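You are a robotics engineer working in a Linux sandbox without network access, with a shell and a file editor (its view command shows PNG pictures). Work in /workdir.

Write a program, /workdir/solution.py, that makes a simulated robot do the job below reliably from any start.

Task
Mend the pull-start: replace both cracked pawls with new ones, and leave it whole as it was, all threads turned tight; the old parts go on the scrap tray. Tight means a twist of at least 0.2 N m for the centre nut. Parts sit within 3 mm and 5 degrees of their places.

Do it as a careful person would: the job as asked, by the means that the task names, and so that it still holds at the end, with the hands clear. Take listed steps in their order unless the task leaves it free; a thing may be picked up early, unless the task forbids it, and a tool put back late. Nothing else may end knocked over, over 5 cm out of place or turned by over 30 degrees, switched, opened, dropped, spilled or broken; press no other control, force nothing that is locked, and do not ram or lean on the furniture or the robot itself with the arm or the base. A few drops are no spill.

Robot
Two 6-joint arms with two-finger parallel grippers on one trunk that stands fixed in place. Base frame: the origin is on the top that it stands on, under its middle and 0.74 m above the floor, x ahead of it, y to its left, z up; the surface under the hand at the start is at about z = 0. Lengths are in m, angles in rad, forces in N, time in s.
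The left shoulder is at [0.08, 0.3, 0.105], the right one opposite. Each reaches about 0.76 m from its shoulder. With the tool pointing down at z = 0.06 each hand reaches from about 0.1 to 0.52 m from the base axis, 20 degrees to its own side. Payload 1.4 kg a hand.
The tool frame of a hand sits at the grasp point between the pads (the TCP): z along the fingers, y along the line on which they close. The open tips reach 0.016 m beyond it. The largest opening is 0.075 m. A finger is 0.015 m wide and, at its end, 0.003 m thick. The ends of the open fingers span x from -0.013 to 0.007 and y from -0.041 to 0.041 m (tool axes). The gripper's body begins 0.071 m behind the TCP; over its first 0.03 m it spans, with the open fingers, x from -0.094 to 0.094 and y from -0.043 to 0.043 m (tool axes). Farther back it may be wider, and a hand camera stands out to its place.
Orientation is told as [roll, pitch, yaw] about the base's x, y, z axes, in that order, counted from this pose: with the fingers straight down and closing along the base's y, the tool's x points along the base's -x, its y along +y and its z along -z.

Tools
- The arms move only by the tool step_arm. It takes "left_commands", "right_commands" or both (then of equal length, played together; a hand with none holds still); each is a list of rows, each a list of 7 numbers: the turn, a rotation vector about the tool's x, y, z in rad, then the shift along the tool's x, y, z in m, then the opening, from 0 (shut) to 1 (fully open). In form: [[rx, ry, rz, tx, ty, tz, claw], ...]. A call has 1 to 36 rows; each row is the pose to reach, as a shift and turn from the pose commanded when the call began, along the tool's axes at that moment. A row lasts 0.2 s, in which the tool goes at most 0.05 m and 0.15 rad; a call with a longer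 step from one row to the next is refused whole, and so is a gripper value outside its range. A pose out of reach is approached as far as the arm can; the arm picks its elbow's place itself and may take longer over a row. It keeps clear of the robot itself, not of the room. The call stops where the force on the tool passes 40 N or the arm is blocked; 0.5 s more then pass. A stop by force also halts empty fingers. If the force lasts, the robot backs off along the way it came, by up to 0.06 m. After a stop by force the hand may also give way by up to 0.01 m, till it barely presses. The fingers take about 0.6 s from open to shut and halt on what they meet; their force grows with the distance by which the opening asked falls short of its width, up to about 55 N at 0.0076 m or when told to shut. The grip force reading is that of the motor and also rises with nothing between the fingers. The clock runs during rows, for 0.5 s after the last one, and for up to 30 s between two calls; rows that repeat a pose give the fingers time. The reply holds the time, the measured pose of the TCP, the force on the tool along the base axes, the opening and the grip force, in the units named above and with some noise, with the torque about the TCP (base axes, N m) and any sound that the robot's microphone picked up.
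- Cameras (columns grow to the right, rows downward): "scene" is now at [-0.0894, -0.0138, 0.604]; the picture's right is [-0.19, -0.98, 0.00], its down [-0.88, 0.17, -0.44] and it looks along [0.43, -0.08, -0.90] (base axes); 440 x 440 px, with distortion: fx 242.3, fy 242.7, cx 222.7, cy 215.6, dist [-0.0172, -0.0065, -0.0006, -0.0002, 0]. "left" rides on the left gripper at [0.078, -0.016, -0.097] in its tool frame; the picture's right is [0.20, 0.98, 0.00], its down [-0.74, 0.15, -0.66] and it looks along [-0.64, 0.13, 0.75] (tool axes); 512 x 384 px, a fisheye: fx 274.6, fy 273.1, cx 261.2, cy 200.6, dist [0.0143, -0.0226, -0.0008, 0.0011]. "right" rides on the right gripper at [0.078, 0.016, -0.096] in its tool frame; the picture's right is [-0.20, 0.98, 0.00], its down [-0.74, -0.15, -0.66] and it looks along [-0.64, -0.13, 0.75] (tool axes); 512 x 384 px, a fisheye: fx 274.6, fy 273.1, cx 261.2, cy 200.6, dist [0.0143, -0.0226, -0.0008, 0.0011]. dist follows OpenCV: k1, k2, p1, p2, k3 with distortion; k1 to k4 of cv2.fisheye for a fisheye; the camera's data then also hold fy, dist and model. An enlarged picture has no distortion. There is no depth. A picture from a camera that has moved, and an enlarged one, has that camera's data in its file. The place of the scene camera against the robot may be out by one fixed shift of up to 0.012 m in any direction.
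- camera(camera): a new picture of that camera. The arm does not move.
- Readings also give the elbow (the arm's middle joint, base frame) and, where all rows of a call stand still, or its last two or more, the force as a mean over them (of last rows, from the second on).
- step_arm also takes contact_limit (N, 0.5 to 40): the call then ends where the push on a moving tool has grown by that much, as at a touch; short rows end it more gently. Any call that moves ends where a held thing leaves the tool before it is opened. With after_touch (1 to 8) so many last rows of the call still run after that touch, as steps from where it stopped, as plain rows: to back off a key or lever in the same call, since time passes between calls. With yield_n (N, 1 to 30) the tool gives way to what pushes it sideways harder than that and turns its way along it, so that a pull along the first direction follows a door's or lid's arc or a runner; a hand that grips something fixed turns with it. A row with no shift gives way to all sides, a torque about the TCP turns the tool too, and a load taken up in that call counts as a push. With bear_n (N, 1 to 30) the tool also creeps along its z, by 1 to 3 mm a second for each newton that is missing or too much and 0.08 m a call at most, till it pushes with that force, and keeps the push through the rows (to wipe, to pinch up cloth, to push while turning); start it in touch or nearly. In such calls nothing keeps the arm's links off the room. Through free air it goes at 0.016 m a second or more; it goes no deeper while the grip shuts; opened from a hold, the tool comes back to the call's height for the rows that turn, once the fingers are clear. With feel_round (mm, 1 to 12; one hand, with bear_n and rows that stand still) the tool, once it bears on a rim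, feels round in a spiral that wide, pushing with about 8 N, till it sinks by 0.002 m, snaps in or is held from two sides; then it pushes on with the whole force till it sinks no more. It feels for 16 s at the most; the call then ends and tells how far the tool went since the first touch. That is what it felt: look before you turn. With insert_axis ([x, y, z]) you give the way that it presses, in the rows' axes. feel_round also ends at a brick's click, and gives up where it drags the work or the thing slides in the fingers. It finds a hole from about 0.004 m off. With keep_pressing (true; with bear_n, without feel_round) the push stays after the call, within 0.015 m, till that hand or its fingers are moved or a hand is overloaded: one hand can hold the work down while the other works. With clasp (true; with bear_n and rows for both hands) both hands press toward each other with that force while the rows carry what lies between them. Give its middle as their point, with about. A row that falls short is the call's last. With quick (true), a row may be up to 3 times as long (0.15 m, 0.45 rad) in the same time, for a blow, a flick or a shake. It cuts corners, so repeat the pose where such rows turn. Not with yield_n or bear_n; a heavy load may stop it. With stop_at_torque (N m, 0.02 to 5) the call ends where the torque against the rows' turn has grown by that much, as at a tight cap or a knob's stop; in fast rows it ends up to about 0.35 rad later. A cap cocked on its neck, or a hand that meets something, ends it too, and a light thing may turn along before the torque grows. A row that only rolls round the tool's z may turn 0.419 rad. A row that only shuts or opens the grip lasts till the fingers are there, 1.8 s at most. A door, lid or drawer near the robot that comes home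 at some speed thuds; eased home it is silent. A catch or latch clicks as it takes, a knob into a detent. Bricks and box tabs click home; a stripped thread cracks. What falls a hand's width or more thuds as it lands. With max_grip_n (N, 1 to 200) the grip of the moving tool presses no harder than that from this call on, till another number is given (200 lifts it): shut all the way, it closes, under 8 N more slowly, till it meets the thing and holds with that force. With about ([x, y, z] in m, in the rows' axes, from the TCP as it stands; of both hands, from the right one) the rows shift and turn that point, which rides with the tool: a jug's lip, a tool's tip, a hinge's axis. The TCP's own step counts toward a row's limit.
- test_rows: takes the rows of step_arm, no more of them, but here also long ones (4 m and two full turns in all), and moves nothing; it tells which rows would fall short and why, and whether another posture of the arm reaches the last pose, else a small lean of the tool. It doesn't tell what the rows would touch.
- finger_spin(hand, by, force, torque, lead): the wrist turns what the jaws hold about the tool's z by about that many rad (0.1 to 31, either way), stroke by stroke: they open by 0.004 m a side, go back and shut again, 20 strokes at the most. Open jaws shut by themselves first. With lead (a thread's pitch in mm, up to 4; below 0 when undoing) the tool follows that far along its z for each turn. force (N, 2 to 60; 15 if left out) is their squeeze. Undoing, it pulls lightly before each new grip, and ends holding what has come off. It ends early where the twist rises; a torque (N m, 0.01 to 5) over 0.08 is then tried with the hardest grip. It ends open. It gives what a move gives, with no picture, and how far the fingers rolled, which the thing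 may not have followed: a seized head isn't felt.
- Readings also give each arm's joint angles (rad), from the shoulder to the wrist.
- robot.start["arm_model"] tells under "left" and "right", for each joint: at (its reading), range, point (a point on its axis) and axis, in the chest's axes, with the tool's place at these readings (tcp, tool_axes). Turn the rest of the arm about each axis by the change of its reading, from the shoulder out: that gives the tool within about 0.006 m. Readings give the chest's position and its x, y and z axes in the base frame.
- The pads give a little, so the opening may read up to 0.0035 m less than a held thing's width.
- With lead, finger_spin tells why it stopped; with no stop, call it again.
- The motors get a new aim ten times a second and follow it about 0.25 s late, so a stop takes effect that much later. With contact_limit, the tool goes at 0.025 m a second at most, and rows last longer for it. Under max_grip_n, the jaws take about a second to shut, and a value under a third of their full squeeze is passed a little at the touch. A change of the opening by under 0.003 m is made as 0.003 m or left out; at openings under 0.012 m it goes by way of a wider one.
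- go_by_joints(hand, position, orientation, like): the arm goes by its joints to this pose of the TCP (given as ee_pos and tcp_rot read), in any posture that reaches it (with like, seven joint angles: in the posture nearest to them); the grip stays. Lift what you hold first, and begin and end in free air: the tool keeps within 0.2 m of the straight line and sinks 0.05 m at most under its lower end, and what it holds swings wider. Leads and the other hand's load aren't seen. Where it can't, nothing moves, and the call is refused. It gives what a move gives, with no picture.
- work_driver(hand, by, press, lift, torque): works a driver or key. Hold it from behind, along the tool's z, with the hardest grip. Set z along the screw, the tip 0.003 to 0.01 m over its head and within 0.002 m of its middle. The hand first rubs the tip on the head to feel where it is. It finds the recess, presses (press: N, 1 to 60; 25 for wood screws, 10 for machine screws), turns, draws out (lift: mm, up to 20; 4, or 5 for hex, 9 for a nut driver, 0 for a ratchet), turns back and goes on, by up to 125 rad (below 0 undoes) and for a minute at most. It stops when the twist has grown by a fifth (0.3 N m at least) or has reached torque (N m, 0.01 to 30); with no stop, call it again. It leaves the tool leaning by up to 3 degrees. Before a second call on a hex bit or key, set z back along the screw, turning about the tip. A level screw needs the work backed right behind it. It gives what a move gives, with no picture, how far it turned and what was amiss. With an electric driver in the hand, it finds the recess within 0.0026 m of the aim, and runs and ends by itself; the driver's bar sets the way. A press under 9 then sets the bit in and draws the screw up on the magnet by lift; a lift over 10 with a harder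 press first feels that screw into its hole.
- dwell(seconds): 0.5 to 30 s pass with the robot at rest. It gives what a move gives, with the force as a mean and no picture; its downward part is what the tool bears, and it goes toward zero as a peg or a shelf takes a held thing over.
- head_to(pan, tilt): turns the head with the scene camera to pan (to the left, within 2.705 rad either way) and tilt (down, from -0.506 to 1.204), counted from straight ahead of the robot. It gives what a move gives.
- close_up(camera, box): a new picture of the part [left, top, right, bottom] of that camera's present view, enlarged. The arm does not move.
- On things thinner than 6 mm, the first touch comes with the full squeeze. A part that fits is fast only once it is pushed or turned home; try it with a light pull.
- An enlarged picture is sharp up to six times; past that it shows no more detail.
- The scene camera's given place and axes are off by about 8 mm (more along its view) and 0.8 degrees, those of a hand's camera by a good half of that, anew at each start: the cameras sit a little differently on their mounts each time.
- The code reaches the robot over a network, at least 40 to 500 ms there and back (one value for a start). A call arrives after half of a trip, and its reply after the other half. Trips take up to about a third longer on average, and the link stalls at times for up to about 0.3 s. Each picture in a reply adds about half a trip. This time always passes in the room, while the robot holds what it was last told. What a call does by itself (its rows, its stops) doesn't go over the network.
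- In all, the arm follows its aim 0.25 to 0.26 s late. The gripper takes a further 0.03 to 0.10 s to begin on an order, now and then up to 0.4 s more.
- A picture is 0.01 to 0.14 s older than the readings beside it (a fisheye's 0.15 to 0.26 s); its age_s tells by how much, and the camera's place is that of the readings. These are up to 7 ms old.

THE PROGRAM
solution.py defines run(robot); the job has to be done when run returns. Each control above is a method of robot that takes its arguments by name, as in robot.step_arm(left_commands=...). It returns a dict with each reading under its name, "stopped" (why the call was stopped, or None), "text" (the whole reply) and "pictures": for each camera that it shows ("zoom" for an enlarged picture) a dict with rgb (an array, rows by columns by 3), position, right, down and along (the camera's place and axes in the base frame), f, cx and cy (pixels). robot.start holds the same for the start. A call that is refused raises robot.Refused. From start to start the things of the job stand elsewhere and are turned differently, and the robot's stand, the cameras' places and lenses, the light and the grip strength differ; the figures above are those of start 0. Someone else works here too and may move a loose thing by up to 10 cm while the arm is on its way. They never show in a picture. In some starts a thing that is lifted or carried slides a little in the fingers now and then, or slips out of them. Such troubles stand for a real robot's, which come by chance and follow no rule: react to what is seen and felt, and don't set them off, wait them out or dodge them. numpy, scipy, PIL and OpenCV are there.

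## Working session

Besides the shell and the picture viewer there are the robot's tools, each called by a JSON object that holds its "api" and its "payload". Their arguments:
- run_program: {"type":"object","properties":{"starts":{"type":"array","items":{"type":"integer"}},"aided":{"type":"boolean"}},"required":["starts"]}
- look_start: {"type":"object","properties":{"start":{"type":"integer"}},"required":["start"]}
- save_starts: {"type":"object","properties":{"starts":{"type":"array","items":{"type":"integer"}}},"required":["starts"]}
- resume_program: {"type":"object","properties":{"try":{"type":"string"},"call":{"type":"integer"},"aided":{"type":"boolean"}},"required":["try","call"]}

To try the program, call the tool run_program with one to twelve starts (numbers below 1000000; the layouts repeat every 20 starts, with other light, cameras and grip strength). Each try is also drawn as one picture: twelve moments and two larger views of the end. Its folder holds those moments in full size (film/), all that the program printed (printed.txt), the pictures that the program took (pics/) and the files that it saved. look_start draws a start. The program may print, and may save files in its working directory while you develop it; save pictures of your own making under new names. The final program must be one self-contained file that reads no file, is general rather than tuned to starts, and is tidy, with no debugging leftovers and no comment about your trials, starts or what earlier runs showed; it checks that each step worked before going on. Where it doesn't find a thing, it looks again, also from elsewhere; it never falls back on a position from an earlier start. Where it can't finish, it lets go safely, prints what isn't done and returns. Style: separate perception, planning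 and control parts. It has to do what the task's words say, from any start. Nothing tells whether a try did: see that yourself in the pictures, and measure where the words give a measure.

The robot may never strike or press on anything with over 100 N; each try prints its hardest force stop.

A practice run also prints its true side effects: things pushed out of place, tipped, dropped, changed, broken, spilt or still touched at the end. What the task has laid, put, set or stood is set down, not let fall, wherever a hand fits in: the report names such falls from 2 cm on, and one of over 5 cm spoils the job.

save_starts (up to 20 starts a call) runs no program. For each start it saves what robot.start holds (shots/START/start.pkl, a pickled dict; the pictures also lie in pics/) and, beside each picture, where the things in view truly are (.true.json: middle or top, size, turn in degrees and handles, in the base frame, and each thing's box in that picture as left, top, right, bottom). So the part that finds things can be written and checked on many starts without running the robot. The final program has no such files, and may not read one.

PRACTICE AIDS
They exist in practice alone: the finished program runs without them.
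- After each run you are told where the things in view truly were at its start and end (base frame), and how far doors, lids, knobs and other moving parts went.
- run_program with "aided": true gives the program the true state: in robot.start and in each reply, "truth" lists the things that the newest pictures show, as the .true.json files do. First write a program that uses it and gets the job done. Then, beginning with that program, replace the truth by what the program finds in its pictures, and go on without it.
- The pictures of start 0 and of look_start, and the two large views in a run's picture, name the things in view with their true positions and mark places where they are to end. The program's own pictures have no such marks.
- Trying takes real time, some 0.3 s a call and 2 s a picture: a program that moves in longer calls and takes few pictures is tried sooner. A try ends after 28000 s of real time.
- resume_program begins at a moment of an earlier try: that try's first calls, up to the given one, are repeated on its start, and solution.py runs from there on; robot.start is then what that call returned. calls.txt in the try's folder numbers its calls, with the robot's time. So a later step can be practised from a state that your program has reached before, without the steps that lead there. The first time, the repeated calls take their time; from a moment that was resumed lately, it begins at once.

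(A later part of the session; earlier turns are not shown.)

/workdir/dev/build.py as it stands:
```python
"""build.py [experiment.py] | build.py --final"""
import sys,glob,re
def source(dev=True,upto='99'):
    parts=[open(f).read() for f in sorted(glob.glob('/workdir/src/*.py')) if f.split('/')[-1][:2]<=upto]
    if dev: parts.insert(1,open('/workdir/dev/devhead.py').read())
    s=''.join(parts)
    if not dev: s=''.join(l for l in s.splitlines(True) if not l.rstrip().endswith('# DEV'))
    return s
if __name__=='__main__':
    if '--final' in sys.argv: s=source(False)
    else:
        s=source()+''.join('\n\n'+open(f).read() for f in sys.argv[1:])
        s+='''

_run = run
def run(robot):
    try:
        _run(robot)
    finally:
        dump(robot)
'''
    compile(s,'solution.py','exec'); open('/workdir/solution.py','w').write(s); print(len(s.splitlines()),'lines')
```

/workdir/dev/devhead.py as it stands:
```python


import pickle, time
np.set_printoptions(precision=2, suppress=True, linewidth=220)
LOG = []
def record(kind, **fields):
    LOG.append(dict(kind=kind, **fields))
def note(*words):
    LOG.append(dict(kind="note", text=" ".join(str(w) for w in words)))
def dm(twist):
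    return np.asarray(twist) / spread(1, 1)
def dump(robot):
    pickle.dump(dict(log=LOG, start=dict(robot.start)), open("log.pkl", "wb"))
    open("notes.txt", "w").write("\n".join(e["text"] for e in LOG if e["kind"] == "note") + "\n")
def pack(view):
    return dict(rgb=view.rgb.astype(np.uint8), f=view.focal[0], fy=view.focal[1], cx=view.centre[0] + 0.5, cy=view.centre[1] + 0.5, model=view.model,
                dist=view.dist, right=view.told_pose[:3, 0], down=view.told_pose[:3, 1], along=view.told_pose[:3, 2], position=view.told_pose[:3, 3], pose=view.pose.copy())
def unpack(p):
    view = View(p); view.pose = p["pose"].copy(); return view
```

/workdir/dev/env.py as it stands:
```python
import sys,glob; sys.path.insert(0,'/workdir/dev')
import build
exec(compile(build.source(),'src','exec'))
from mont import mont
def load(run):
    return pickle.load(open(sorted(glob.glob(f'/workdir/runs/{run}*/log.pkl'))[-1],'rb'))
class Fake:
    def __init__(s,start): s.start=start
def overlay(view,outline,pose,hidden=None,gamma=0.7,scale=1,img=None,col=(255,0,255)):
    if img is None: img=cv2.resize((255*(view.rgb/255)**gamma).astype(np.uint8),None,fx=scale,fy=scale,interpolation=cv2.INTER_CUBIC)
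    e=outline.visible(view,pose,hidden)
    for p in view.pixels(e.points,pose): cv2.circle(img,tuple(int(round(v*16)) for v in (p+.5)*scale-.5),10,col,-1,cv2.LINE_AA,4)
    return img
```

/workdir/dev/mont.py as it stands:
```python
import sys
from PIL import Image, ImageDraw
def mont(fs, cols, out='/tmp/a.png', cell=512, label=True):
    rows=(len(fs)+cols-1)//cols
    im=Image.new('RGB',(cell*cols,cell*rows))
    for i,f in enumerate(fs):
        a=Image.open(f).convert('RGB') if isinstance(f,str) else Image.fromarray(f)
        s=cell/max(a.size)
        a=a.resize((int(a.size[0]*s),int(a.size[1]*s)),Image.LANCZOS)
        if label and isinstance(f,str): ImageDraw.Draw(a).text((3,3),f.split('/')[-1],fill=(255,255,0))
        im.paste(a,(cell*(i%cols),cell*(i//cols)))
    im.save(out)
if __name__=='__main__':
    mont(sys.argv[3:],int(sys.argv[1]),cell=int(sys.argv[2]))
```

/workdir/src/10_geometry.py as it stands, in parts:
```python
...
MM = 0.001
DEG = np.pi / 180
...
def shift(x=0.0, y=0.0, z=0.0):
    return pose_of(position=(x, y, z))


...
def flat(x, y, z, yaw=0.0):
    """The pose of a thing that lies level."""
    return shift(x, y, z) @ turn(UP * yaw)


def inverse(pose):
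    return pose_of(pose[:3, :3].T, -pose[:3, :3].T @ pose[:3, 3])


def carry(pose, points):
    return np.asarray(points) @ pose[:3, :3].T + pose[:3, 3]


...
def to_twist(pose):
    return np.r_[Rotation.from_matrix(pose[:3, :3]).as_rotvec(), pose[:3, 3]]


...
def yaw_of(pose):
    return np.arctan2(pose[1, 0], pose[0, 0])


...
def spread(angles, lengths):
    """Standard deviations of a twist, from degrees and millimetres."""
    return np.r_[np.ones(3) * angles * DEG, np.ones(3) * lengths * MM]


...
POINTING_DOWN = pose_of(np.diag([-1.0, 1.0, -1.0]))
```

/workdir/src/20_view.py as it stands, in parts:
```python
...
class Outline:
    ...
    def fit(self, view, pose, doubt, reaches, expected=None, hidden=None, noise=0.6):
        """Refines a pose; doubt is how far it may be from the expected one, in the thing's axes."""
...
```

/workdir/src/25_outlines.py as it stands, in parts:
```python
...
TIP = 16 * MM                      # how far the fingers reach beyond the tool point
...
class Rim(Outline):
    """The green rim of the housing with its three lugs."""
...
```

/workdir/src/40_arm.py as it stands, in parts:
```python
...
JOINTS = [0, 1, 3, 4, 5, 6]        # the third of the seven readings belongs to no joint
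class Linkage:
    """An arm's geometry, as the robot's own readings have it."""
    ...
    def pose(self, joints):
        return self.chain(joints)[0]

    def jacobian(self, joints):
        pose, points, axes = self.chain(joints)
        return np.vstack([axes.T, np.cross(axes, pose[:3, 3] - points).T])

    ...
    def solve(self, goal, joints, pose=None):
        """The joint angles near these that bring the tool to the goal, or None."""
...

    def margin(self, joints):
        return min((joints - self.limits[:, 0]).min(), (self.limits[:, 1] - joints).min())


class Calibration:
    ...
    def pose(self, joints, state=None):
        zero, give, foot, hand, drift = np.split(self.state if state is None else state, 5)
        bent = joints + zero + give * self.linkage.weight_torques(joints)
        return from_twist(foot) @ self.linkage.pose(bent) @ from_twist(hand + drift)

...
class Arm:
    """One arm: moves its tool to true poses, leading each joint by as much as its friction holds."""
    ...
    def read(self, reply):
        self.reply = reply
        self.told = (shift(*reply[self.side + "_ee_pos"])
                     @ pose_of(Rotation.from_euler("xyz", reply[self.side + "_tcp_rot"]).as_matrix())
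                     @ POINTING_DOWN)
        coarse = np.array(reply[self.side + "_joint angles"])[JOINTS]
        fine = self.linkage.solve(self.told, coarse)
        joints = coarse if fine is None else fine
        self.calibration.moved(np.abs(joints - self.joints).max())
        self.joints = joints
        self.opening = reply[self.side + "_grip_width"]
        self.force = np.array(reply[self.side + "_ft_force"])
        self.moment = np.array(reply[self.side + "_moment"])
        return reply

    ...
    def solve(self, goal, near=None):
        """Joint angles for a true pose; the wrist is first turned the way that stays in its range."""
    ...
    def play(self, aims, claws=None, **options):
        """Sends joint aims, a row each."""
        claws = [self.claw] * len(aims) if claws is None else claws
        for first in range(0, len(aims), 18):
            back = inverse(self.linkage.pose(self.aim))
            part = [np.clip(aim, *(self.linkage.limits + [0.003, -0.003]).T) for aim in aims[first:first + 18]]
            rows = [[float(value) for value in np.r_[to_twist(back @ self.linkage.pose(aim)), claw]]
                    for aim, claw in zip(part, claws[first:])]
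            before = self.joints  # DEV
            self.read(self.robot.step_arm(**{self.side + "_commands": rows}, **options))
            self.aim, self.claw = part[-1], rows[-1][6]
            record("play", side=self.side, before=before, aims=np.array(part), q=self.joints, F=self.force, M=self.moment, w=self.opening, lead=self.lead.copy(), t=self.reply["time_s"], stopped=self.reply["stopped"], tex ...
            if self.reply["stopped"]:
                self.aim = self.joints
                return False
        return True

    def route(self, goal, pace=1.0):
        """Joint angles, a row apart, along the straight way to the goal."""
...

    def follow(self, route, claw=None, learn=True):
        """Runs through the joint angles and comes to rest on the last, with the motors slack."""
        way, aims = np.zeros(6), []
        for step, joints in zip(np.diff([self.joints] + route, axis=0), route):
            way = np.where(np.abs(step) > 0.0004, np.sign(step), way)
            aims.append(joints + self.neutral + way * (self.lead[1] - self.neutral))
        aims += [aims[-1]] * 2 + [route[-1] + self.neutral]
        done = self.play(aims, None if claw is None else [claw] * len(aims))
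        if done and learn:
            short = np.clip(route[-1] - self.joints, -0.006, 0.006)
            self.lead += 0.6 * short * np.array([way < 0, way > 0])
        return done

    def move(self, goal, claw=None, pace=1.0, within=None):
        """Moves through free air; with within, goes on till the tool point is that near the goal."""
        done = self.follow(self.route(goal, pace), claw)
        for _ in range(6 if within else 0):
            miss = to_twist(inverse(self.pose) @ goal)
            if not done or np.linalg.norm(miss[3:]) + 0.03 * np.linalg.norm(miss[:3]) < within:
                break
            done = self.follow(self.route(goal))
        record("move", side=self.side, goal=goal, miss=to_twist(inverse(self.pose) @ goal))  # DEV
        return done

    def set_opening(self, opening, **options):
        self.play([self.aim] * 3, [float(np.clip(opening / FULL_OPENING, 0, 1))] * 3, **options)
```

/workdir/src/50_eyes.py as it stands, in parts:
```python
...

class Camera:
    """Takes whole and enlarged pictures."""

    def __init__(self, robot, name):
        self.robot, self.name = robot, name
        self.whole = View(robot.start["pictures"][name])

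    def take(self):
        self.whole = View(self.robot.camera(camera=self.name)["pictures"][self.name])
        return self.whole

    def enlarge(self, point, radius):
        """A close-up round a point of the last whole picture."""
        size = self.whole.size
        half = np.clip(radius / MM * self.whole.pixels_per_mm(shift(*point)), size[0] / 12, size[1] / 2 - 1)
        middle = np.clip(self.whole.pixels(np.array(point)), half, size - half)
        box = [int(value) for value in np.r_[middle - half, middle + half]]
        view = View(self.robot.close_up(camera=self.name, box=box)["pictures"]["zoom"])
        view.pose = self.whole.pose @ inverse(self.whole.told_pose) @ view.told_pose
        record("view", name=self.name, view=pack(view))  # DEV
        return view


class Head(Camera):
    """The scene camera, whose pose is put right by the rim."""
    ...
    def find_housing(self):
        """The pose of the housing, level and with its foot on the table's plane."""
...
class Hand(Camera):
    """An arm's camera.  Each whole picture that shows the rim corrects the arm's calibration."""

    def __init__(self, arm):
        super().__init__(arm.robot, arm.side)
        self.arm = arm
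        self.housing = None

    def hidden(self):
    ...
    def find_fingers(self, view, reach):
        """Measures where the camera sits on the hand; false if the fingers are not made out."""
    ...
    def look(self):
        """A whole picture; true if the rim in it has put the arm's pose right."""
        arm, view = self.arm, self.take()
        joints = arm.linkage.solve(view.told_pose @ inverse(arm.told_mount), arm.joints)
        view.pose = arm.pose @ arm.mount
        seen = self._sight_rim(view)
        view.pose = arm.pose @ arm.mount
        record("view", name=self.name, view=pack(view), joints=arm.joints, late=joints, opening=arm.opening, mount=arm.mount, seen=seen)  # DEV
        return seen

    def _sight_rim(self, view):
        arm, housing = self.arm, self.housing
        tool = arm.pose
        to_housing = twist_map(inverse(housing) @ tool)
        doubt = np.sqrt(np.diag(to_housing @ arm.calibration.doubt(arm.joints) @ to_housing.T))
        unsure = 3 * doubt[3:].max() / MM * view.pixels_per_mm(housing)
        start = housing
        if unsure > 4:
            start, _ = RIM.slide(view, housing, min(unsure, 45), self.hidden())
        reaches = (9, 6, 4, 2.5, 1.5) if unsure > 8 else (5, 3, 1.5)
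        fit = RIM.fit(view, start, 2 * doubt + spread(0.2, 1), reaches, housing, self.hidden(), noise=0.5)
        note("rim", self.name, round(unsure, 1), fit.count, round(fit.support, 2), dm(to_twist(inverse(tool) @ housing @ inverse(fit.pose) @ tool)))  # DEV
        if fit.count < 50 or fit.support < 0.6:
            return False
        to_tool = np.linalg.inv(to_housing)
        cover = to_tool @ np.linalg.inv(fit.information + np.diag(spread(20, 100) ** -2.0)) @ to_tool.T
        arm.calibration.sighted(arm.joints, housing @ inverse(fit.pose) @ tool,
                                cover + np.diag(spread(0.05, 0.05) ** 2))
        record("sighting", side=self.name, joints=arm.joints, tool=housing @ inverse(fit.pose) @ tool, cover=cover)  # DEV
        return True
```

```bash
cd /workdir; cut -c1-330 runs/006*/notes.txt | head -90; cat runs/006*/calls.txt | tail -22 | tr '\n' ';'
```

```text
housing [261.63 100.31   0.  ] 0.005548223660359376 [ 0.51 -0.23  0.14  2.83  8.1   2.71]
fingers left [ 0.25  0.03  0.07 -0.79 -0.8  -0.95] 1.0
rim left 57.1 126 0.72 [-3.62 -1.25 -1.3   1.38  0.89 -8.5 ]
fingers left [ 0.17  0.14 -0.01 -0.03  0.1   0.19] 0.91
rim left 16.1 219 1.0 [-0.03 -0.07 -0.37 -0.45 -3.3   2.75]
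rim left 7.1 217 0.97 [ 0.23 -0.49  0.03  2.65 -1.35  0.39]
rim left 2.3 221 1.0 [-0.1  -0.11 -0.01  0.32  0.13 -0.08]
rim left 1.2 218 1.0 [-0.02 -0.03 -0.07  0.16 -0.53 -0.02]
rim left 2.0 211 1.0 [-0.03  0.04  0.01 -0.06 -0.3  -0.23]
at nut [ 0.1  -0.05  0.05 -0.24 -0.08 -0.19]
time_s: 94.6
left_ee_pos: [0.2638, 0.1023, 0.0929]
left_tcp_rot: [-0.035, 0.014, -0.894]
left_ft_force: [-0.4, -0.2, -0.2]
left_mean force: [-0.05, -0.03, 0.14]
left_moment: [-0.02, -0.01, 0.01]
left_grip_width: 0.0419
left_grasp_force: 0.0
left_joint angles: [0.771, 0.236, 0.0, 1.691, 1.234, 1.539, -0.124]
left_elbow: [0.119, 0.2429, 0.3618]
fingers rolled: -6.283
strokes: 5
rim left 1.3 210 1.0 [-0.05  0.09  1.37 -0.48  1.81  0.19]
pose [-0.6  -0.4   5.91  1.41 -0.25 -2.89]
[('centre nut', [0.264, 0.099, 0.08], -93.0)]
time_s: 162.1
left_ee_pos: [0.263, 0.1014, 0.0945]
left_tcp_rot: [-0.005, 0.014, -0.672]
left_ft_force: [-0.9, -0.3, 0.0]
left_mean force: [-0.31, -0.12, -0.05]
left_moment: [0.0, 0.02, 0.02]
left_grip_width: 0.075
left_grasp_force: 0.0
left_joint angles: [0.757, 0.232, 0.0, 1.689, 1.234, 1.566, 0.086]
left_elbow: [0.1179, 0.245, 0.362]
fingers rolled: -6.283
strokes: 4
rim left 1.7 224 0.99 [ 0.07 -0.04  1.16 -1.81  1.62  0.09]
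pose [-2.07 -0.82 -6.31 -0.11 -0.66 -4.34]
[('centre nut', [0.262, 0.1, 0.081], -98.0)]
time_s: 234.5
left_ee_pos: [0.2604, 0.1026, 0.0969]
left_tcp_rot: [0.0, 0.011, -0.738]
left_ft_force: [-0.5, 0.4, -0.1]
left_mean force: [0.3, -0.27, 0.41]
left_moment: [0.06, 0.0, -0.03]
left_grip_width: 0.0747
left_grasp_force: 0.1
left_joint angles: [0.771, 0.218, 0.0, 1.696, 1.237, 1.571, 0.035]
left_elbow: [0.115, 0.2461, 0.363]
fingers rolled: -6.283
strokes: 4
rim left 1.2 218 0.97 [ 0.06 -0.02  0.68 -1.76  1.33  0.15]
pose [-2.42 -0.98 -2.29  1.32 -0.88 -6.8 ]
[('centre nut', [0.261, 0.1, 0.083], -113.0)]
time_s: 295.6
left_ee_pos: [0.2582, 0.1036, 0.0991]
left_tcp_rot: [0.009, 0.014, -0.804]
left_ft_force: [0.4, 0.7, -1.2]
left_mean force: [0.05, -0.05, 0.22]
left_moment: [0.01, 0.02, 0.0]
left_grip_width: 0.0624
left_grasp_force: 0.2
left_joint angles: [0.789, 0.213, 0.0, 1.695, 1.248, 1.58, -0.016]
left_elbow: [0.113, 0.2459, 0.3631]
fingers rolled: -6.283
strokes: 5
rim left 1.2 214 1.0 [ 0.15 -0.04  1.99 -2.32  1.74  0.08]
pose [-2.96 -0.83  2.79  1.91 -0.96 -9.17]
[('centre nut', [0.259, 0.101, 0.084], -117.0)]
26 39.2 s step_arm;27 40.9 s step_arm;28 42.4 s step_arm;29 44.0 s step_arm;30 44.3 s camera;31 44.8 s close_up;32 94.6 s finger_spin;33 94.8 s camera;34 95.3 s close_up;35 95.7 s camera;36 162.1 s finger_spin;37 162.3 s camera;38 162.8 s close_up;39 163.2 s camera;40 234.5 s finger_spin;41 234.8 s camera;42 235.2 s close_up;43 235.6 s camera;44 295.6 s finger_spin;45 295.9 s camera;46 296.4 s close_up;47 296.8 s camera;
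```

```bash
cd /workdir; cat > /tmp/a1.py <<'EOF'
exec(open('/workdir/dev/env.py').read())
D=load(sys.argv[1]);K=Linkage(D['start'],'left')
A=[];B=[]
for e in D['log']:
    if e['kind']=='play':
        tgt=e['aims'][-1]-e['lead'].mean(0)
        tau=K.jacobian(e['q']).T@np.r_[e['M'],e['F']]
        print(e['t'],len(e['aims']),'want',((tgt-e['before'])*1e3).round(0),'short',((tgt-e['q'])*1e3).round(1),'lead',((e['aims'][-2]-e['aims'][-1])*1e3).round(0))
        A.append(e['aims'][-1]-e['q']);B.append(tau)
    if e['kind']=='move': print('   miss',dm(e['miss']))
    if e['kind']=='view' and 'late' in e: print('   late',(e['late']-e['joints'])*1e3)
EOF
python3 /tmp/a1.py 006 | head -48; python3 - <<'EOF'
exec(open('/workdir/dev/env.py').read())
D=load('006');V=[e for e in D['log'] if e['kind']=='view' and e['view']['model'] is None]
mont([(255*(e['view']['rgb']/255)**.7).astype(np.uint8) for e in (V[2],V[3],V[-1])],3,cell=512)
EOF
```

```text
3.6 10 want [ 191. -493.  612. -152.    8. -597.] short [-3.  -3.1  2.4 -0.5 -1.4 -2.5] lead [ 6. -7.  7. -7.  5. -8.]
   miss [ 0.03 -0.1  -0.03  0.74  0.12 -0.07]
   late [-1.56 -0.8   1.69 -1.91  0.16 -1.95]
7.5 11 want [ 673.  226. -224.   47.  -42. -308.] short [ 1.8  2.8 -2.8 -1.8 -0.7  2.7] lead [ 5.  8. -8.  7. -5. -9.]
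9.1 4 want [ 2.  3. -3. -2. -1.  3.] short [ 0.3  2.2 -3.7 -0.4 -0.5  1.5] lead [ 6.  9. -9. -7. -5.  8.]
10.7 4 want [ 0.  2. -4. -0. -1.  1.] short [ 0.1 -2.8  2.5 -2.9  0.9 -3.6] lead [  0.   9. -10.   0.  -5.   8.]
   miss [-0.17 -0.08  0.22  0.07  0.25 -0.14]
   late [-4.89 -0.79  1.67 -0.87 -0.23 -4.35]
15.6 18 want [-235.   -0.   -9.   -4.    0. 1676.] short [ 1.7 -0.8 -1.7  1.2  2.4 -2. ] lead [-6. -9.  9. -7.  0.  7.]
   miss [-0.09 -0.16  0.07  0.06 -0.05 -0.37]
   late [ 0.93  0.15 -1.   -0.47  0.01  0.72]
19.2 11 want [ 111.   72.  -92.   28.    2. -849.] short [ 1.4 -2.1  6.9 -4.3  2.2  0.8] lead [ 5.  9. -8.  6.  0. -7.]
20.8 4 want [ 2. -3.  8. -5.  2.  1.] short [ 0.7 -2.4  5.  -2.3  2.  -0.1] lead [ 6. -8.  7. -5.  5.  6.]
22.4 4 want [ 1. -2.  5. -2.  2. -0.] short [-1.5 -1.3 -0.5 -0.7 -0.1 -2.3] lead [ 6. -9.  8. -6.  5.  0.]
23.9 4 want [-2. -1. -1. -1. -0. -2.] short [-0.4 -0.9 -0.8  2.  -0.   2.8] lead [-5. -9. -8. -6.  0. -6.]
25.5 4 want [-0. -1. -1.  2. -0.  3.] short [-0.7 -0.8 -0.6  1.8  0.1 -1.4] lead [  0. -10.  -8.   5.   0.   6.]
27.1 4 want [-1. -1. -1.  2.  0. -1.] short [-0.9  1.  -2.5  3.8  0.2  0.3] lead [ -6. -10.  -8.   6.   0.  -5.]
28.7 4 want [-1.  1. -2.  4.  0.  0.] short [-1.  -0.9  0.6 -4.2 -0.2 -2.8] lead [-6. 10. -9.  7.  0.  0.]
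   miss [ 0.01 -0.25  0.1  -0.8   0.39  0.06]
   late [-1.79 -2.52  4.26 -1.91 -0.38 -3.79]
30.7 4 want [ -1.   2.  18. -23.  -2.  -3.] short [-0.8  1.4  0.  -0.1 -0.4  0.2] lead [-6.  9.  9. -6. -5. -5.]
32.3 4 want [-1.  1.  0. -0. -0.  0.] short [ 0.2 -0.5  0.3 -0.6 -0.5  1.2] lead [-6. 10.  0.  0.  0.  0.]
   miss [ 0.02 -0.04 -0.06 -0.05 -0.18 -0.03]
   late [-1.43 -1.38  2.7  -1.02 -0.91 -1.33]
34.5 4 want [ -0.   7.  71. -78.  -0.  -1.] short [-1.7 -3.2  5.9 -5.2  0.6 -0.8] lead [-6. 10.  9. -6.  0. -5.]
36.1 4 want [-2. -3.  6. -5.  1. -0.] short [ 0.8 -2.3 -1.9 -1.5  0.5  1. ] lead [-7. -9. 11. -7.  5.  0.]
37.6 4 want [ 1. -2. -2. -2.  1.  1.] short [ 0.4  1.8  3.3  3.4 -1.6 -1.3] lead [  7.  -9. -10.  -8.   6.   5.]
39.2 4 want [ 0.  2.  3.  3. -2. -1.] short [-3.3  0.8 -0.  -1.4 -0.1  0. ] lead [ 7.  9.  9.  7. -5. -5.]
40.9 4 want [-3.  1.  0. -1. -0.  0.] short [-0.2  1.2 -0.6  4.6  1.2  0.2] lead [-6.  9.  0. -6.  0.  0.]
42.4 4 want [-0.  1. -1.  5.  1.  0.] short [ 1.3  2.3 -1.6  4.6 -0.7 -0.2] lead [ 0.  9. -9.  5.  5.  0.]
44.0 4 want [ 1.  2. -2.  5. -1. -0.] short [ 1.4  0.2 -0.2  1.1  2.   1.9] lead [  6.  10. -10.   6.  -5.   0.]
   miss [-0.11  0.06 -0.03  0.21 -0.18 -0.02]
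   late [-1.81 -2.15  1.43  0.01  0.04 -1.41]
   late [-1.15  0.16  0.52  0.24  0.74 -1.75]
   late [-0.89 -0.43  1.47 -1.12  0.2  -1.94]
   late [-1.48 -1.9   2.63 -1.22  0.46 -1.65]
   late [-1.71 -0.45  0.95 -0.81 -0.96 -2.24]
```

View /tmp/a.png

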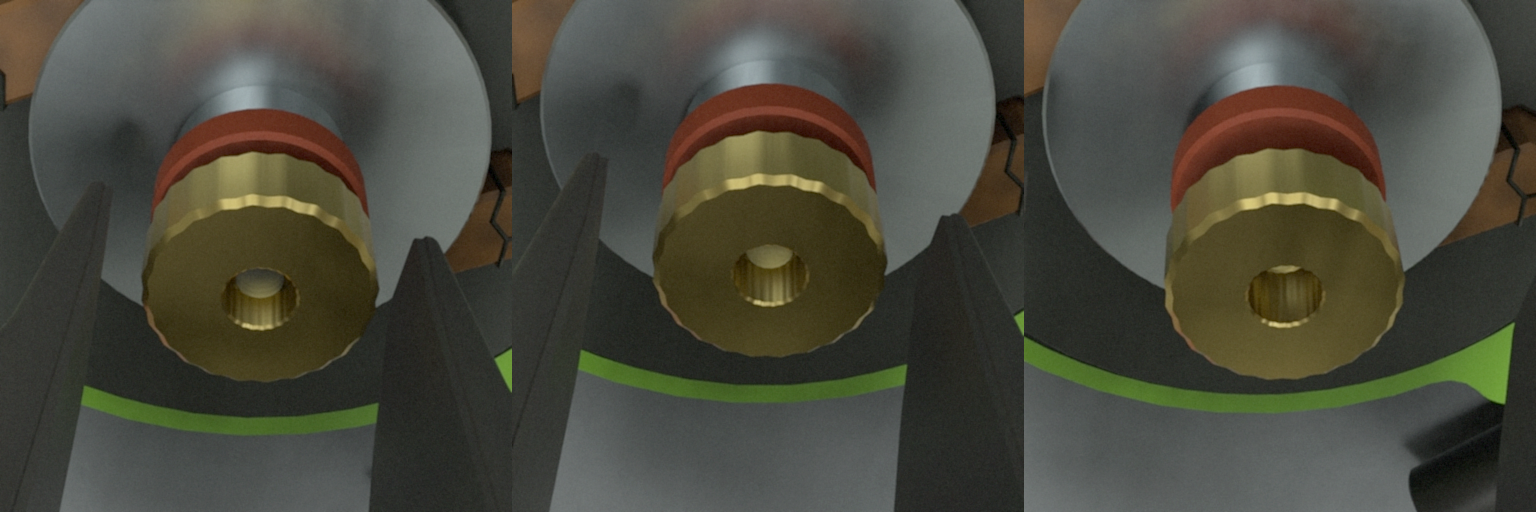

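```bash
cd /workdir; python3 - <<'EOF'
s=open('src/40_arm.py').read()
s=s.replace('''        coarse = np.array(reply[self.side + "_joint angles"])[JOINTS]
        fine = self.linkage.solve(self.told, coarse)
        joints = coarse if fine is None else fine
''','''        joints = self.linkage.refine(np.array(reply[self.side + "_joint angles"])[JOINTS], self.told)
''')
s=s.replace('''    def margin(self, joints):
''','''    def refine(self, joints, told):
        """The joint angles that agree best with their own coarse readings and the tool's."""
        now, weights = self.pose(joints), 1 / spread(0.06, 0.08)
        miss = np.r_[to_twist(told @ inverse(now))[:3], told[:3, 3] - now[:3, 3]]
        system = np.vstack([weights[:, None] * self.jacobian(joints), np.eye(6) / (0.07 * DEG)])
        return joints + np.linalg.lstsq(system, np.r_[weights * miss, np.zeros(6)], rcond=None)[0]

    def margin(self, joints):
''',1)
s=s.replace('''            if not done or np.linalg.norm(miss[3:]) + 0.03 * np.linalg.norm(miss[:3]) < within:
                break
            done = self.follow(self.route(goal))
''','''            askew = np.linalg.norm(miss[:3]) > 0.7 * DEG
            if not done or (np.linalg.norm(miss[3:]) < within and not askew):
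                break
            done = self.follow(self.route(goal) if askew else [self.nudged(goal[:3, 3] - self.pose[:3, 3])])
''')
s=s.replace('''    def follow(self''','''    def nudged(self, step):
        """Joint angles for a small shift of the tool point that leaves the wrist at rest."""
        return self.joints + np.r_[np.linalg.solve(self.linkage.jacobian(self.joints)[3:, :3], step), 0, 0, 0]

    def follow(self''')
s=s.replace('''            self.read(self.robot.step_arm(''','''            wall = time.time()  # DEV
            self.read(self.robot.step_arm(''').replace('record("play", side','record("play", wall=time.time() - wall, now=wall, side')
open('src/40_arm.py','w').write(s)

s=open('src/50_eyes.py').read()
s=s.replace('''    def __init__(self, arm):
        super().__init__(arm.robot, arm.side)
        self.arm = arm
        self.housing = None
''','''    def __init__(self, arm, housing):
        super().__init__(arm.robot, arm.side)
        self.arm, self.housing = arm, housing
''')
s=s.replace('''class Camera:''','''class Housing:
    """Where the loose housing stands, and whether it may have been pushed since it was seen."""

    def __init__(self, pose):
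        self.pose, self.touched = pose, False


class Camera:''')
s=s.replace("arm, housing = self.arm, self.housing\n","arm, housing = self.arm, self.housing.pose\n")
s=s.replace('''        unsure = 3 *''','''        if self.housing.touched:
            doubt = np.hypot(doubt, spread([0, 0, 4], [3, 3, 0]))
        unsure = 3 *''')
s=s.replace('''        to_tool = np.linalg.inv(to_housing)
''','''        if self.housing.touched:
            axis = carry(fit.pose, (0, 0, Rim.height))
            housing = self.housing.pose = flat(*axis[:2], 0, yaw_of(fit.pose))
            self.housing.touched = False
        to_tool = np.linalg.inv(to_housing)
''')
s=s.replace('''        joints = arm.linkage.solve(view.told_pose @ inverse(arm.told_mount), arm.joints)
''','').replace(" late=joints,","")
open('src/50_eyes.py','w').write(s)
EOF
cat > /tmp/e1.py <<'EOF'
def down(x,y,z,yaw): return flat(x,y,z,yaw*DEG)@POINTING_DOWN
def tr(robot,name):
    r=robot.camera(camera='left'); return [(t['centre'],t['yaw']) for t in r['truth'] if name in t['name']]
def run(robot):
    head=Head(robot); H=Housing(head.find_housing())
    L=Arm(robot,'left'); eye=Hand(L,H)
    eye.find_fingers(eye.whole,22)
    x,y=H.pose[:2,3]
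    L.move(down(x+0.02,y+0.18,0.11,-45),claw=0.6); eye.look()
    eye.find_fingers(eye.enlarge(carry(L.pose,(0,0,0.004)),0.04),15)
    for j,v in ((0,0.08),(5,0.4),(3,-0.1),(2,-0.06)):
        for sg in (1,-1):
            q0=L.aim.copy(); L.play([q0+np.eye(6)[j]*v*sg*k for k in (1,2,3)],quick=True); a=L.joints.copy(); t=L.reply['time_s']
            L.read(robot.dwell(seconds=0.5)); note('lag',j,v*sg,(L.aim-a)[j]*1e3,(L.aim-L.joints)[j]*1e3,t)
    bear=np.arctan2(y-0.3,x-0.06)/DEG
    for yaw in (90,0,-100):
        L.move(down(x,y,0.11,bear+yaw)); eye.look()
    L.move(down(x,y,0.108,bear-105),claw=0.5,within=0.0005); eye.look()
    z=0.09; S=105
    L.move(down(x,y,z,bear-S),within=0.0005); eye.look()
    def sweep(x,y,z0,z1,a0,a1,step):
        n=int(abs(a1-a0)*DEG/step)+2; u=np.arange(1,n+1)/n; u=np.interp(u,[0,1/n,1-1/n,1],[0,.5/(n-1),1-.5/(n-1),1])
        return [L.solve(down(x,y,z0+(z1-z0)*k,a0+(a1-a0)*k)) for k in u]
    def led(route):
        way=np.sign(np.diff([L.joints]+route,axis=0)); return list(route+L.neutral+way*(L.lead[1]-L.neutral))
    for k in range(17):
        step=(0.14,0.27,0.40)[k%3]; x,y=H.pose[:2,3]; h0=H.pose.copy(); t0=L.reply['time_s']
        rise=1.25*MM*2*S/360
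        aims=[L.aim]*3+led(sweep(x,y,z,z+rise,bear-S,bear+S,step)); z+=rise
        aims+=[aims[-1]]
        L.play(aims,[0.31]*len(aims),quick=True); H.touched=True
        a=dm(to_twist(inverse(down(x,y,z,bear+S))@L.pose)); F=L.force; M=L.moment; g=L.reply['left_grasp_force']
        z0=L.pose[2,3]; up=L.solve(shift(0,0,0.004)@L.pose)
        L.play(led([up])*2); rose=L.pose[2,3]-z0
        note(k,step,'end',a,'F',F,'M',M,'w',round(L.opening*1e3,1),g,'rose',round(rose*1e3,1),L.force,[l for l in L.reply['text'].split('\n') if not l.startswith(('left','right','chest','head','time'))])
        if rose>0.0028: break
        back=[L.joints+L.neutral]*2+led(sweep(x,y,z,z,bear+S,bear-S,0.40))
        L.play(back+[back[-1]],[0.6]*(len(back)+1),quick=True)
        eye.look(); note('   housing moved',dm(to_twist(inverse(h0)@H.pose))[[2,3,4]],tr(robot,'nut') if k%3==2 else '','dt',L.reply['time_s']-t0)
        x,y=H.pose[:2,3]; L.move(down(x,y,z,bear-S),claw=0.5)
    eye.look(); eye.enlarge((x,y,0.085),0.03)
    L.move(shift(0,0,0.012)@L.pose); eye.look(); eye.enlarge((x,y,0.09),0.03); note(tr(robot,'nut'))
    def lay(px,py,z,yaw):
        L.move(down(px,py,L.pose[2,3],yaw)); eye.look(); L.move(down(px,py,z+0.01,yaw)); eye.look(); eye.enlarge(carry(L.pose,(0,0,0.012)),0.04)
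        L.move(down(px,py,z,yaw),pace=0.2); note('laid',L.pose[2,3]-z,L.force); L.set_opening(0.045)
        L.move(down(px,py,z+0.025,yaw)); eye.look(); eye.enlarge((px,py,0.02),0.04); L.move(down(px,py,0.108,yaw))
    lay(x+0.06,y+0.16,0.029,-45)
    for zt,w,lz,px in ((0.0655,0.31,0.0275,0.0),(0.057,0.15,0.031,-0.065)):
        L.move(down(x,y,0.108,-45),claw=0.55); eye.look(); x,y=H.pose[:2,3]; eye.enlarge((x,y,0.07),0.04)
        L.move(down(x,y,zt+TIP+0.01,-45),within=0.0005); L.move(down(x,y,zt+TIP,-45),within=0.0005); eye.look()
        L.set_opening(0,max_grip_n=20); note('grip',L.opening,L.reply['left_grasp_force']); eye.look(); eye.enlarge((x,y,0.066),0.04)
        L.move(down(x,y,0.108,-45),pace=0.15); H.touched=True; eye.look(); eye.enlarge((x,y,0.085),0.04)
        lay(x+px,y+0.17,lz,-45)
    for yaw in (-105,-45,20,70):
        L.move(down(x,y,0.108,yaw),claw=1); eye.look(); eye.enlarge((x,y,0.055),0.06)
EOF
python3 dev/build.py /tmp/e1.py
```

```text
869 lines
```

{"api": "run_program", "payload": {"starts": [2,3], "aided": true}}

```text
start 2: the program ran to its end; ended at 388 s after 205 calls; force stops 0; side effects: work tee is still touched; picture: runs/007_start2/film.png
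truly, at the start (base frame, m): white pawl middle [0.16, -0.026, 0.017], turned -49.0 degrees; white pawl middle [0.166, -0.073, 0.017], turned 176.0 degrees; pawl retainer middle [0.265, 0.15, 0.059], turned -90.0 degrees; friction washer middle [0.265, 0.15, 0.068], turned -90.0 degrees; centre nut middle [0.265, 0.15, 0.079], turned -90.0 degrees; cracked pawl middle [0.236, 0.136, 0.047], turned -105.0 degrees; cracked pawl middle [0.294, 0.164, 0.047], turned 75.0 degrees; scrap tray middle [0.382, -0.046, 0.024], turned 45.0 degrees; blue t-shirt middle [0.326, -0.367, 0.05], its own corners (two of the hem, then the upper outer ends) [[0.369, -0.268, 0.006], [0.35, -0.3, 0.005], [0.286, -0.27, 0.035], [0.301, -0.27, 0.008]], the middle of its top edge [0.304, -0.426, 0.082], 12% lying open; washing basket middle [0.32, -0.37, 0.045], turned 0.0 degrees; pull-start job board middle [0.3, 0.15, 0.005], turned -90.0 degrees; pull-start middle [0.291, 0.15, 0.046], turned -90.0 degrees; pull-start leaflet middle [0.584, 0.147, 0.133], turned -92.0 degrees
truly, at the end (base frame, m): white pawl middle [0.16, -0.026, 0.017], turned -49.0 degrees; white pawl middle [0.166, -0.073, 0.017], turned 176.0 degrees; pawl retainer middle [0.201, 0.319, 0.017], turned -88.0 degrees; friction washer middle [0.264, 0.319, 0.014], turned -83.0 degrees; centre nut middle [0.325, 0.307, 0.018], turned 55.0 degrees; cracked pawl middle [0.237, 0.135, 0.047], turned -103.0 degrees; cracked pawl middle [0.293, 0.165, 0.047], turned 77.0 degrees; scrap tray middle [0.382, -0.046, 0.024], turned 45.0 degrees; pull-start middle [0.291, 0.151, 0.046], turned -88.0 degrees; pull-start job board middle [0.3, 0.15, 0.005], turned -90.0 degrees; blue t-shirt middle [0.326, -0.367, 0.05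], its own corners (two of the hem, then the upper outer ends) [[0.369, -0.268, 0.006], [0.35, -0.3, 0.005], [0.286, -0.27, 0.034], [0.301, -0.27, 0.008]], the middle of its top edge [0.304, -0.426, 0.082], 12% lying open; washing basket middle [0.32, -0.37, 0.045], turned 0.0 degrees; pull-start leaflet middle [0.584, 0.147, 0.133], turned -92.0 degrees

start 3: the program ran to its end; ended at 269 s after 195 calls; force stops 0; side effects: none; picture: runs/007_start3/film.png
truly, at the start (base frame, m): white pawl middle [0.308, -0.179, 0.017], turned -21.0 degrees; white pawl middle [0.211, -0.153, 0.017], turned 78.0 degrees; pawl retainer middle [0.315, 0.05, 0.059], turned -90.0 degrees; centre nut middle [0.315, 0.05, 0.079], turned -90.0 degrees; cracked pawl middle [0.286, 0.036, 0.047], turned -105.0 degrees; cracked pawl middle [0.344, 0.064, 0.047], turned 75.0 degrees; scrap tray middle [0.411, -0.147, 0.024], turned 95.0 degrees; blue t-shirt middle [0.376, -0.467, 0.05], its own corners (two of the hem, then the upper outer ends) [[0.419, -0.368, 0.006], [0.4, -0.4, 0.005], [0.336, -0.37, 0.034], [0.351, -0.37, 0.008]], the middle of its top edge [0.355, -0.525, 0.082], 12% lying open; washing basket middle [0.37, -0.47, 0.045], turned 0.0 degrees; pull-start middle [0.341, 0.05, 0.046], turned -90.0 degrees; pull-start job board middle [0.35, 0.05, 0.005], turned -90.0 degrees; pull-start leaflet middle [0.638, 0.019, 0.133], turned -90.0 degrees
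truly, at the end (base frame, m): white pawl middle [0.308, -0.179, 0.017], turned -21.0 degrees; white pawl middle [0.211, -0.153, 0.017], turned 78.0 degrees; pawl retainer middle [0.247, 0.22, 0.017], turned -80.0 degrees; friction washer middle [0.312, 0.22, 0.014], turned -86.0 degrees; centre nut middle [0.372, 0.21, 0.018], turned -60.0 degrees; cracked pawl middle [0.286, 0.037, 0.047], turned -102.0 degrees; cracked pawl middle [0.342, 0.068, 0.047], turned 78.0 degrees; scrap tray middle [0.411, -0.147, 0.024], turned 95.0 degrees; pull-start middle [0.34, 0.054, 0.046], turned -87.0 degrees; pull-start job board middle [0.35, 0.05, 0.005], turned -90.0 degrees; blue t-shirt middle [0.376, -0.467, 0.05], its own corners (two of the hem, then the upper outer ends) [[0.419, -0.368, 0.006], [0.4, -0.4, 0.005], [0.336, -0.37, 0.034], [0.351, -0.37, 0.008]], the middle of its top edge [0.355, -0.525, 0.082], 12% lying open; washing basket middle [0.37, -0.47, 0.045], turned 0.0 degrees; pull-start leaflet middle [0.638, 0.019, 0.133], turned -90.0 degrees
```

```bash
cd /workdir; grep -v "^rim" runs/007_start2/notes.txt | cut -c1-230
```

```text
fingers left [ 0.29  0.1   0.11 -1.87  7.03  1.69] 1.0
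fingers left [-0.12  0.02 -0.2   0.3  -0.06 -0.44] 0.91
lag 0 0.08 6.129032577685906 6.290784997561194 7.0
lag 0 -0.08 -6.837178381816828 -6.548356449247351 10.1
lag 5 0.4 13.79630544940641 11.95345728020747 13.2
lag 5 -0.4 -0.73073572006499 1.1209529416656983 16.3
lag 3 -0.1 -12.89205708877561 -9.081114135127466 19.3
lag 3 0.1 6.478982826362056 6.285839382234482 22.2
lag 2 -0.06 -10.884395768864241 -10.453843095985738 25.2
lag 2 0.06 11.948646112646344 8.713092559805125 28.4
0 0.14 end [ 0.1  -0.25  0.24  0.47 -0.18  0.12] F [ 2.5 -0.7  1.6] M [-0.04 -0.1  -0.02] w 27.2 25.2 rose 0.4 [-1.4 -1.  -6.7] []
   housing moved [ 0.88  0.33 -0.07]  dt 14.5
1 0.27 end [-0.03 -0.35  0.57  0.33 -0.1   0.03] F [ 1.7 -0.2  1. ] M [-0.07 -0.1  -0.02] w 26.0 22.5 rose 0.4 [-2.4 -0.8 -8. ] []
   housing moved [-0.13 -0.21 -1.03]  dt 11.200000000000003
2 0.4 end [-0.29 -0.57  0.35 -2.22 -0.2  -0.35] F [ 1.6 -1.3  0.3] M [ 0.   -0.18 -0.05] w 26.4 19.3 rose -0.0 [-2.1 -1.2 -6.2] []
   housing moved [-0.01 -0.1   0.55] [([0.265, 0.149, 0.081], 173.0)] dt 9.299999999999997
3 0.14 end [-0.12 -0.32  0.66  0.37  0.2   0.16] F [ 2.4 -0.6  0.8] M [ 0.    0.   -0.03] w 26.4 24.6 rose 0.2 [-1.6 -0.2 -5.9] []
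   housing moved [ 0.29 -0.18  0.54]  dt 13.799999999999997
4 0.27 end [-0.09 -0.56  0.45 -0.32  0.2   0.08] F [1.5 0.4 0.3] M [-0.02  0.01 -0.05] w 27.2 24.6 rose 0.1 [-1.8 -0.1 -5.4] []
   housing moved [-0.07 -0.09 -0.16]  dt 11.200000000000003
5 0.4 end [ 0.12 -0.29  0.1  -1.01 -0.28 -0.44] F [ 1.1 -1.4  0.2] M [ 0.09  0.03 -0.01] w 27.2 25.4 rose 0.2 [-1.4  0.3 -6.5] []
   housing moved [0.23 0.39 0.83] [([0.265, 0.15, 0.083], 82.0)] dt 9.5
6 0.14 end [ 0.14 -0.27  0.48  0.81 -0.57  0.37] F [ 2.8 -1.3  1.2] M [ 0.1   0.1  -0.03] w 26.0 23.1 rose 0.4 [-0.8 -0.4 -5.7] []
   housing moved [ 0.49  0.19 -1.44]  dt 13.899999999999977
7 0.27 end [ 0.26 -0.78  0.54 -1.86  0.04 -0.9 ] F [ 1.8 -0.2  2.8] M [-0.01 -0.04 -0.01] w 26.0 18.9 rose 0.3 [-1.1 -0.4 -5.4] []
   housing moved [ 0.08 -0.38 -0.08]  dt 11.099999999999994
8 0.4 end [-0.03 -0.43  0.06 -1.01 -0.25  0.09] F [ 2.7 -1.4  2.8] M [ 0.09  0.09 -0.06] w 26.4 25.2 rose 0.1 [-0.9  0.  -4.7] []
   housing moved [0.11 0.   0.36] [([0.265, 0.15, 0.085], -12.0)] dt 9.300000000000011
9 0.14 end [-0.26 -0.78  0.62 -1.65 -0.19 -0.11] F [ 1.8 -0.7  1.1] M [-0.03 -0.16 -0.06] w 27.2 25.2 rose 0.3 [-1.6  0.9 -6. ] []
   housing moved [0.4  0.54 0.51]  dt 13.700000000000017
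10 0.27 end [-0.08 -0.25  0.08  0.67  0.73  0.26] F [ 1.6 -1.5  0.6] M [ 0.04  0.04 -0.04] w 27.2 25.4 rose 1.9 [-0.8 -1.  -2.3] []
   housing moved [-0.27 -0.32  0.22]  dt 11.299999999999983
11 0.4 end [-0.13  0.01  0.24  0.15 -0.49  0.19] F [ 1.2 -2.1  0.8] M [ 0.02  0.02 -0.03] w 26.8 25.2 rose 2.3 [-0.1 -0.8 -1.4] []
   housing moved [0.15 0.36 0.02] [([0.265, 0.15, 0.086], -103.0)] dt 9.5
12 0.14 end [-0.15 -0.12  0.25  0.79  0.61  0.62] F [ 1.7 -0.6  2.1] M [ 0.02  0.02 -0.04] w 26.4 20.1 rose 2.6 [ 0.1  0.1 -2.1] []
   housing moved [-0.26 -0.57 -0.05]  dt 13.800000000000011
13 0.27 end [-0.14 -0.34  0.35  0.85  0.13  0.02] F [ 2.  -1.3  2. ] M [ 0.01  0.   -0.02] w 26.4 20.4 rose 2.5 [-0.3 -0.3 -2.5] []
   housing moved [-0.04 -0.1  -0.44]  dt 11.0
14 0.4 end [-0.22 -0.38  0.04 -0.84  0.35  0.67] F [ 2.  -1.3  1.3] M [ 0.01  0.   -0.05] w 26.4 25.0 rose 2.9 [-0.3  0.5 -1.6] []
[([0.264, 0.15, 0.1], 168.0)]
laid 0.003065466903683301 [1.1 0.5 1.6]
grip 0.026 18.3
laid 0.0015909569946866292 [-1.4  0.   1.3]
grip 0.0228 20.2
laid 0.000679717957889521 [0.9 0.5 1.7]
```

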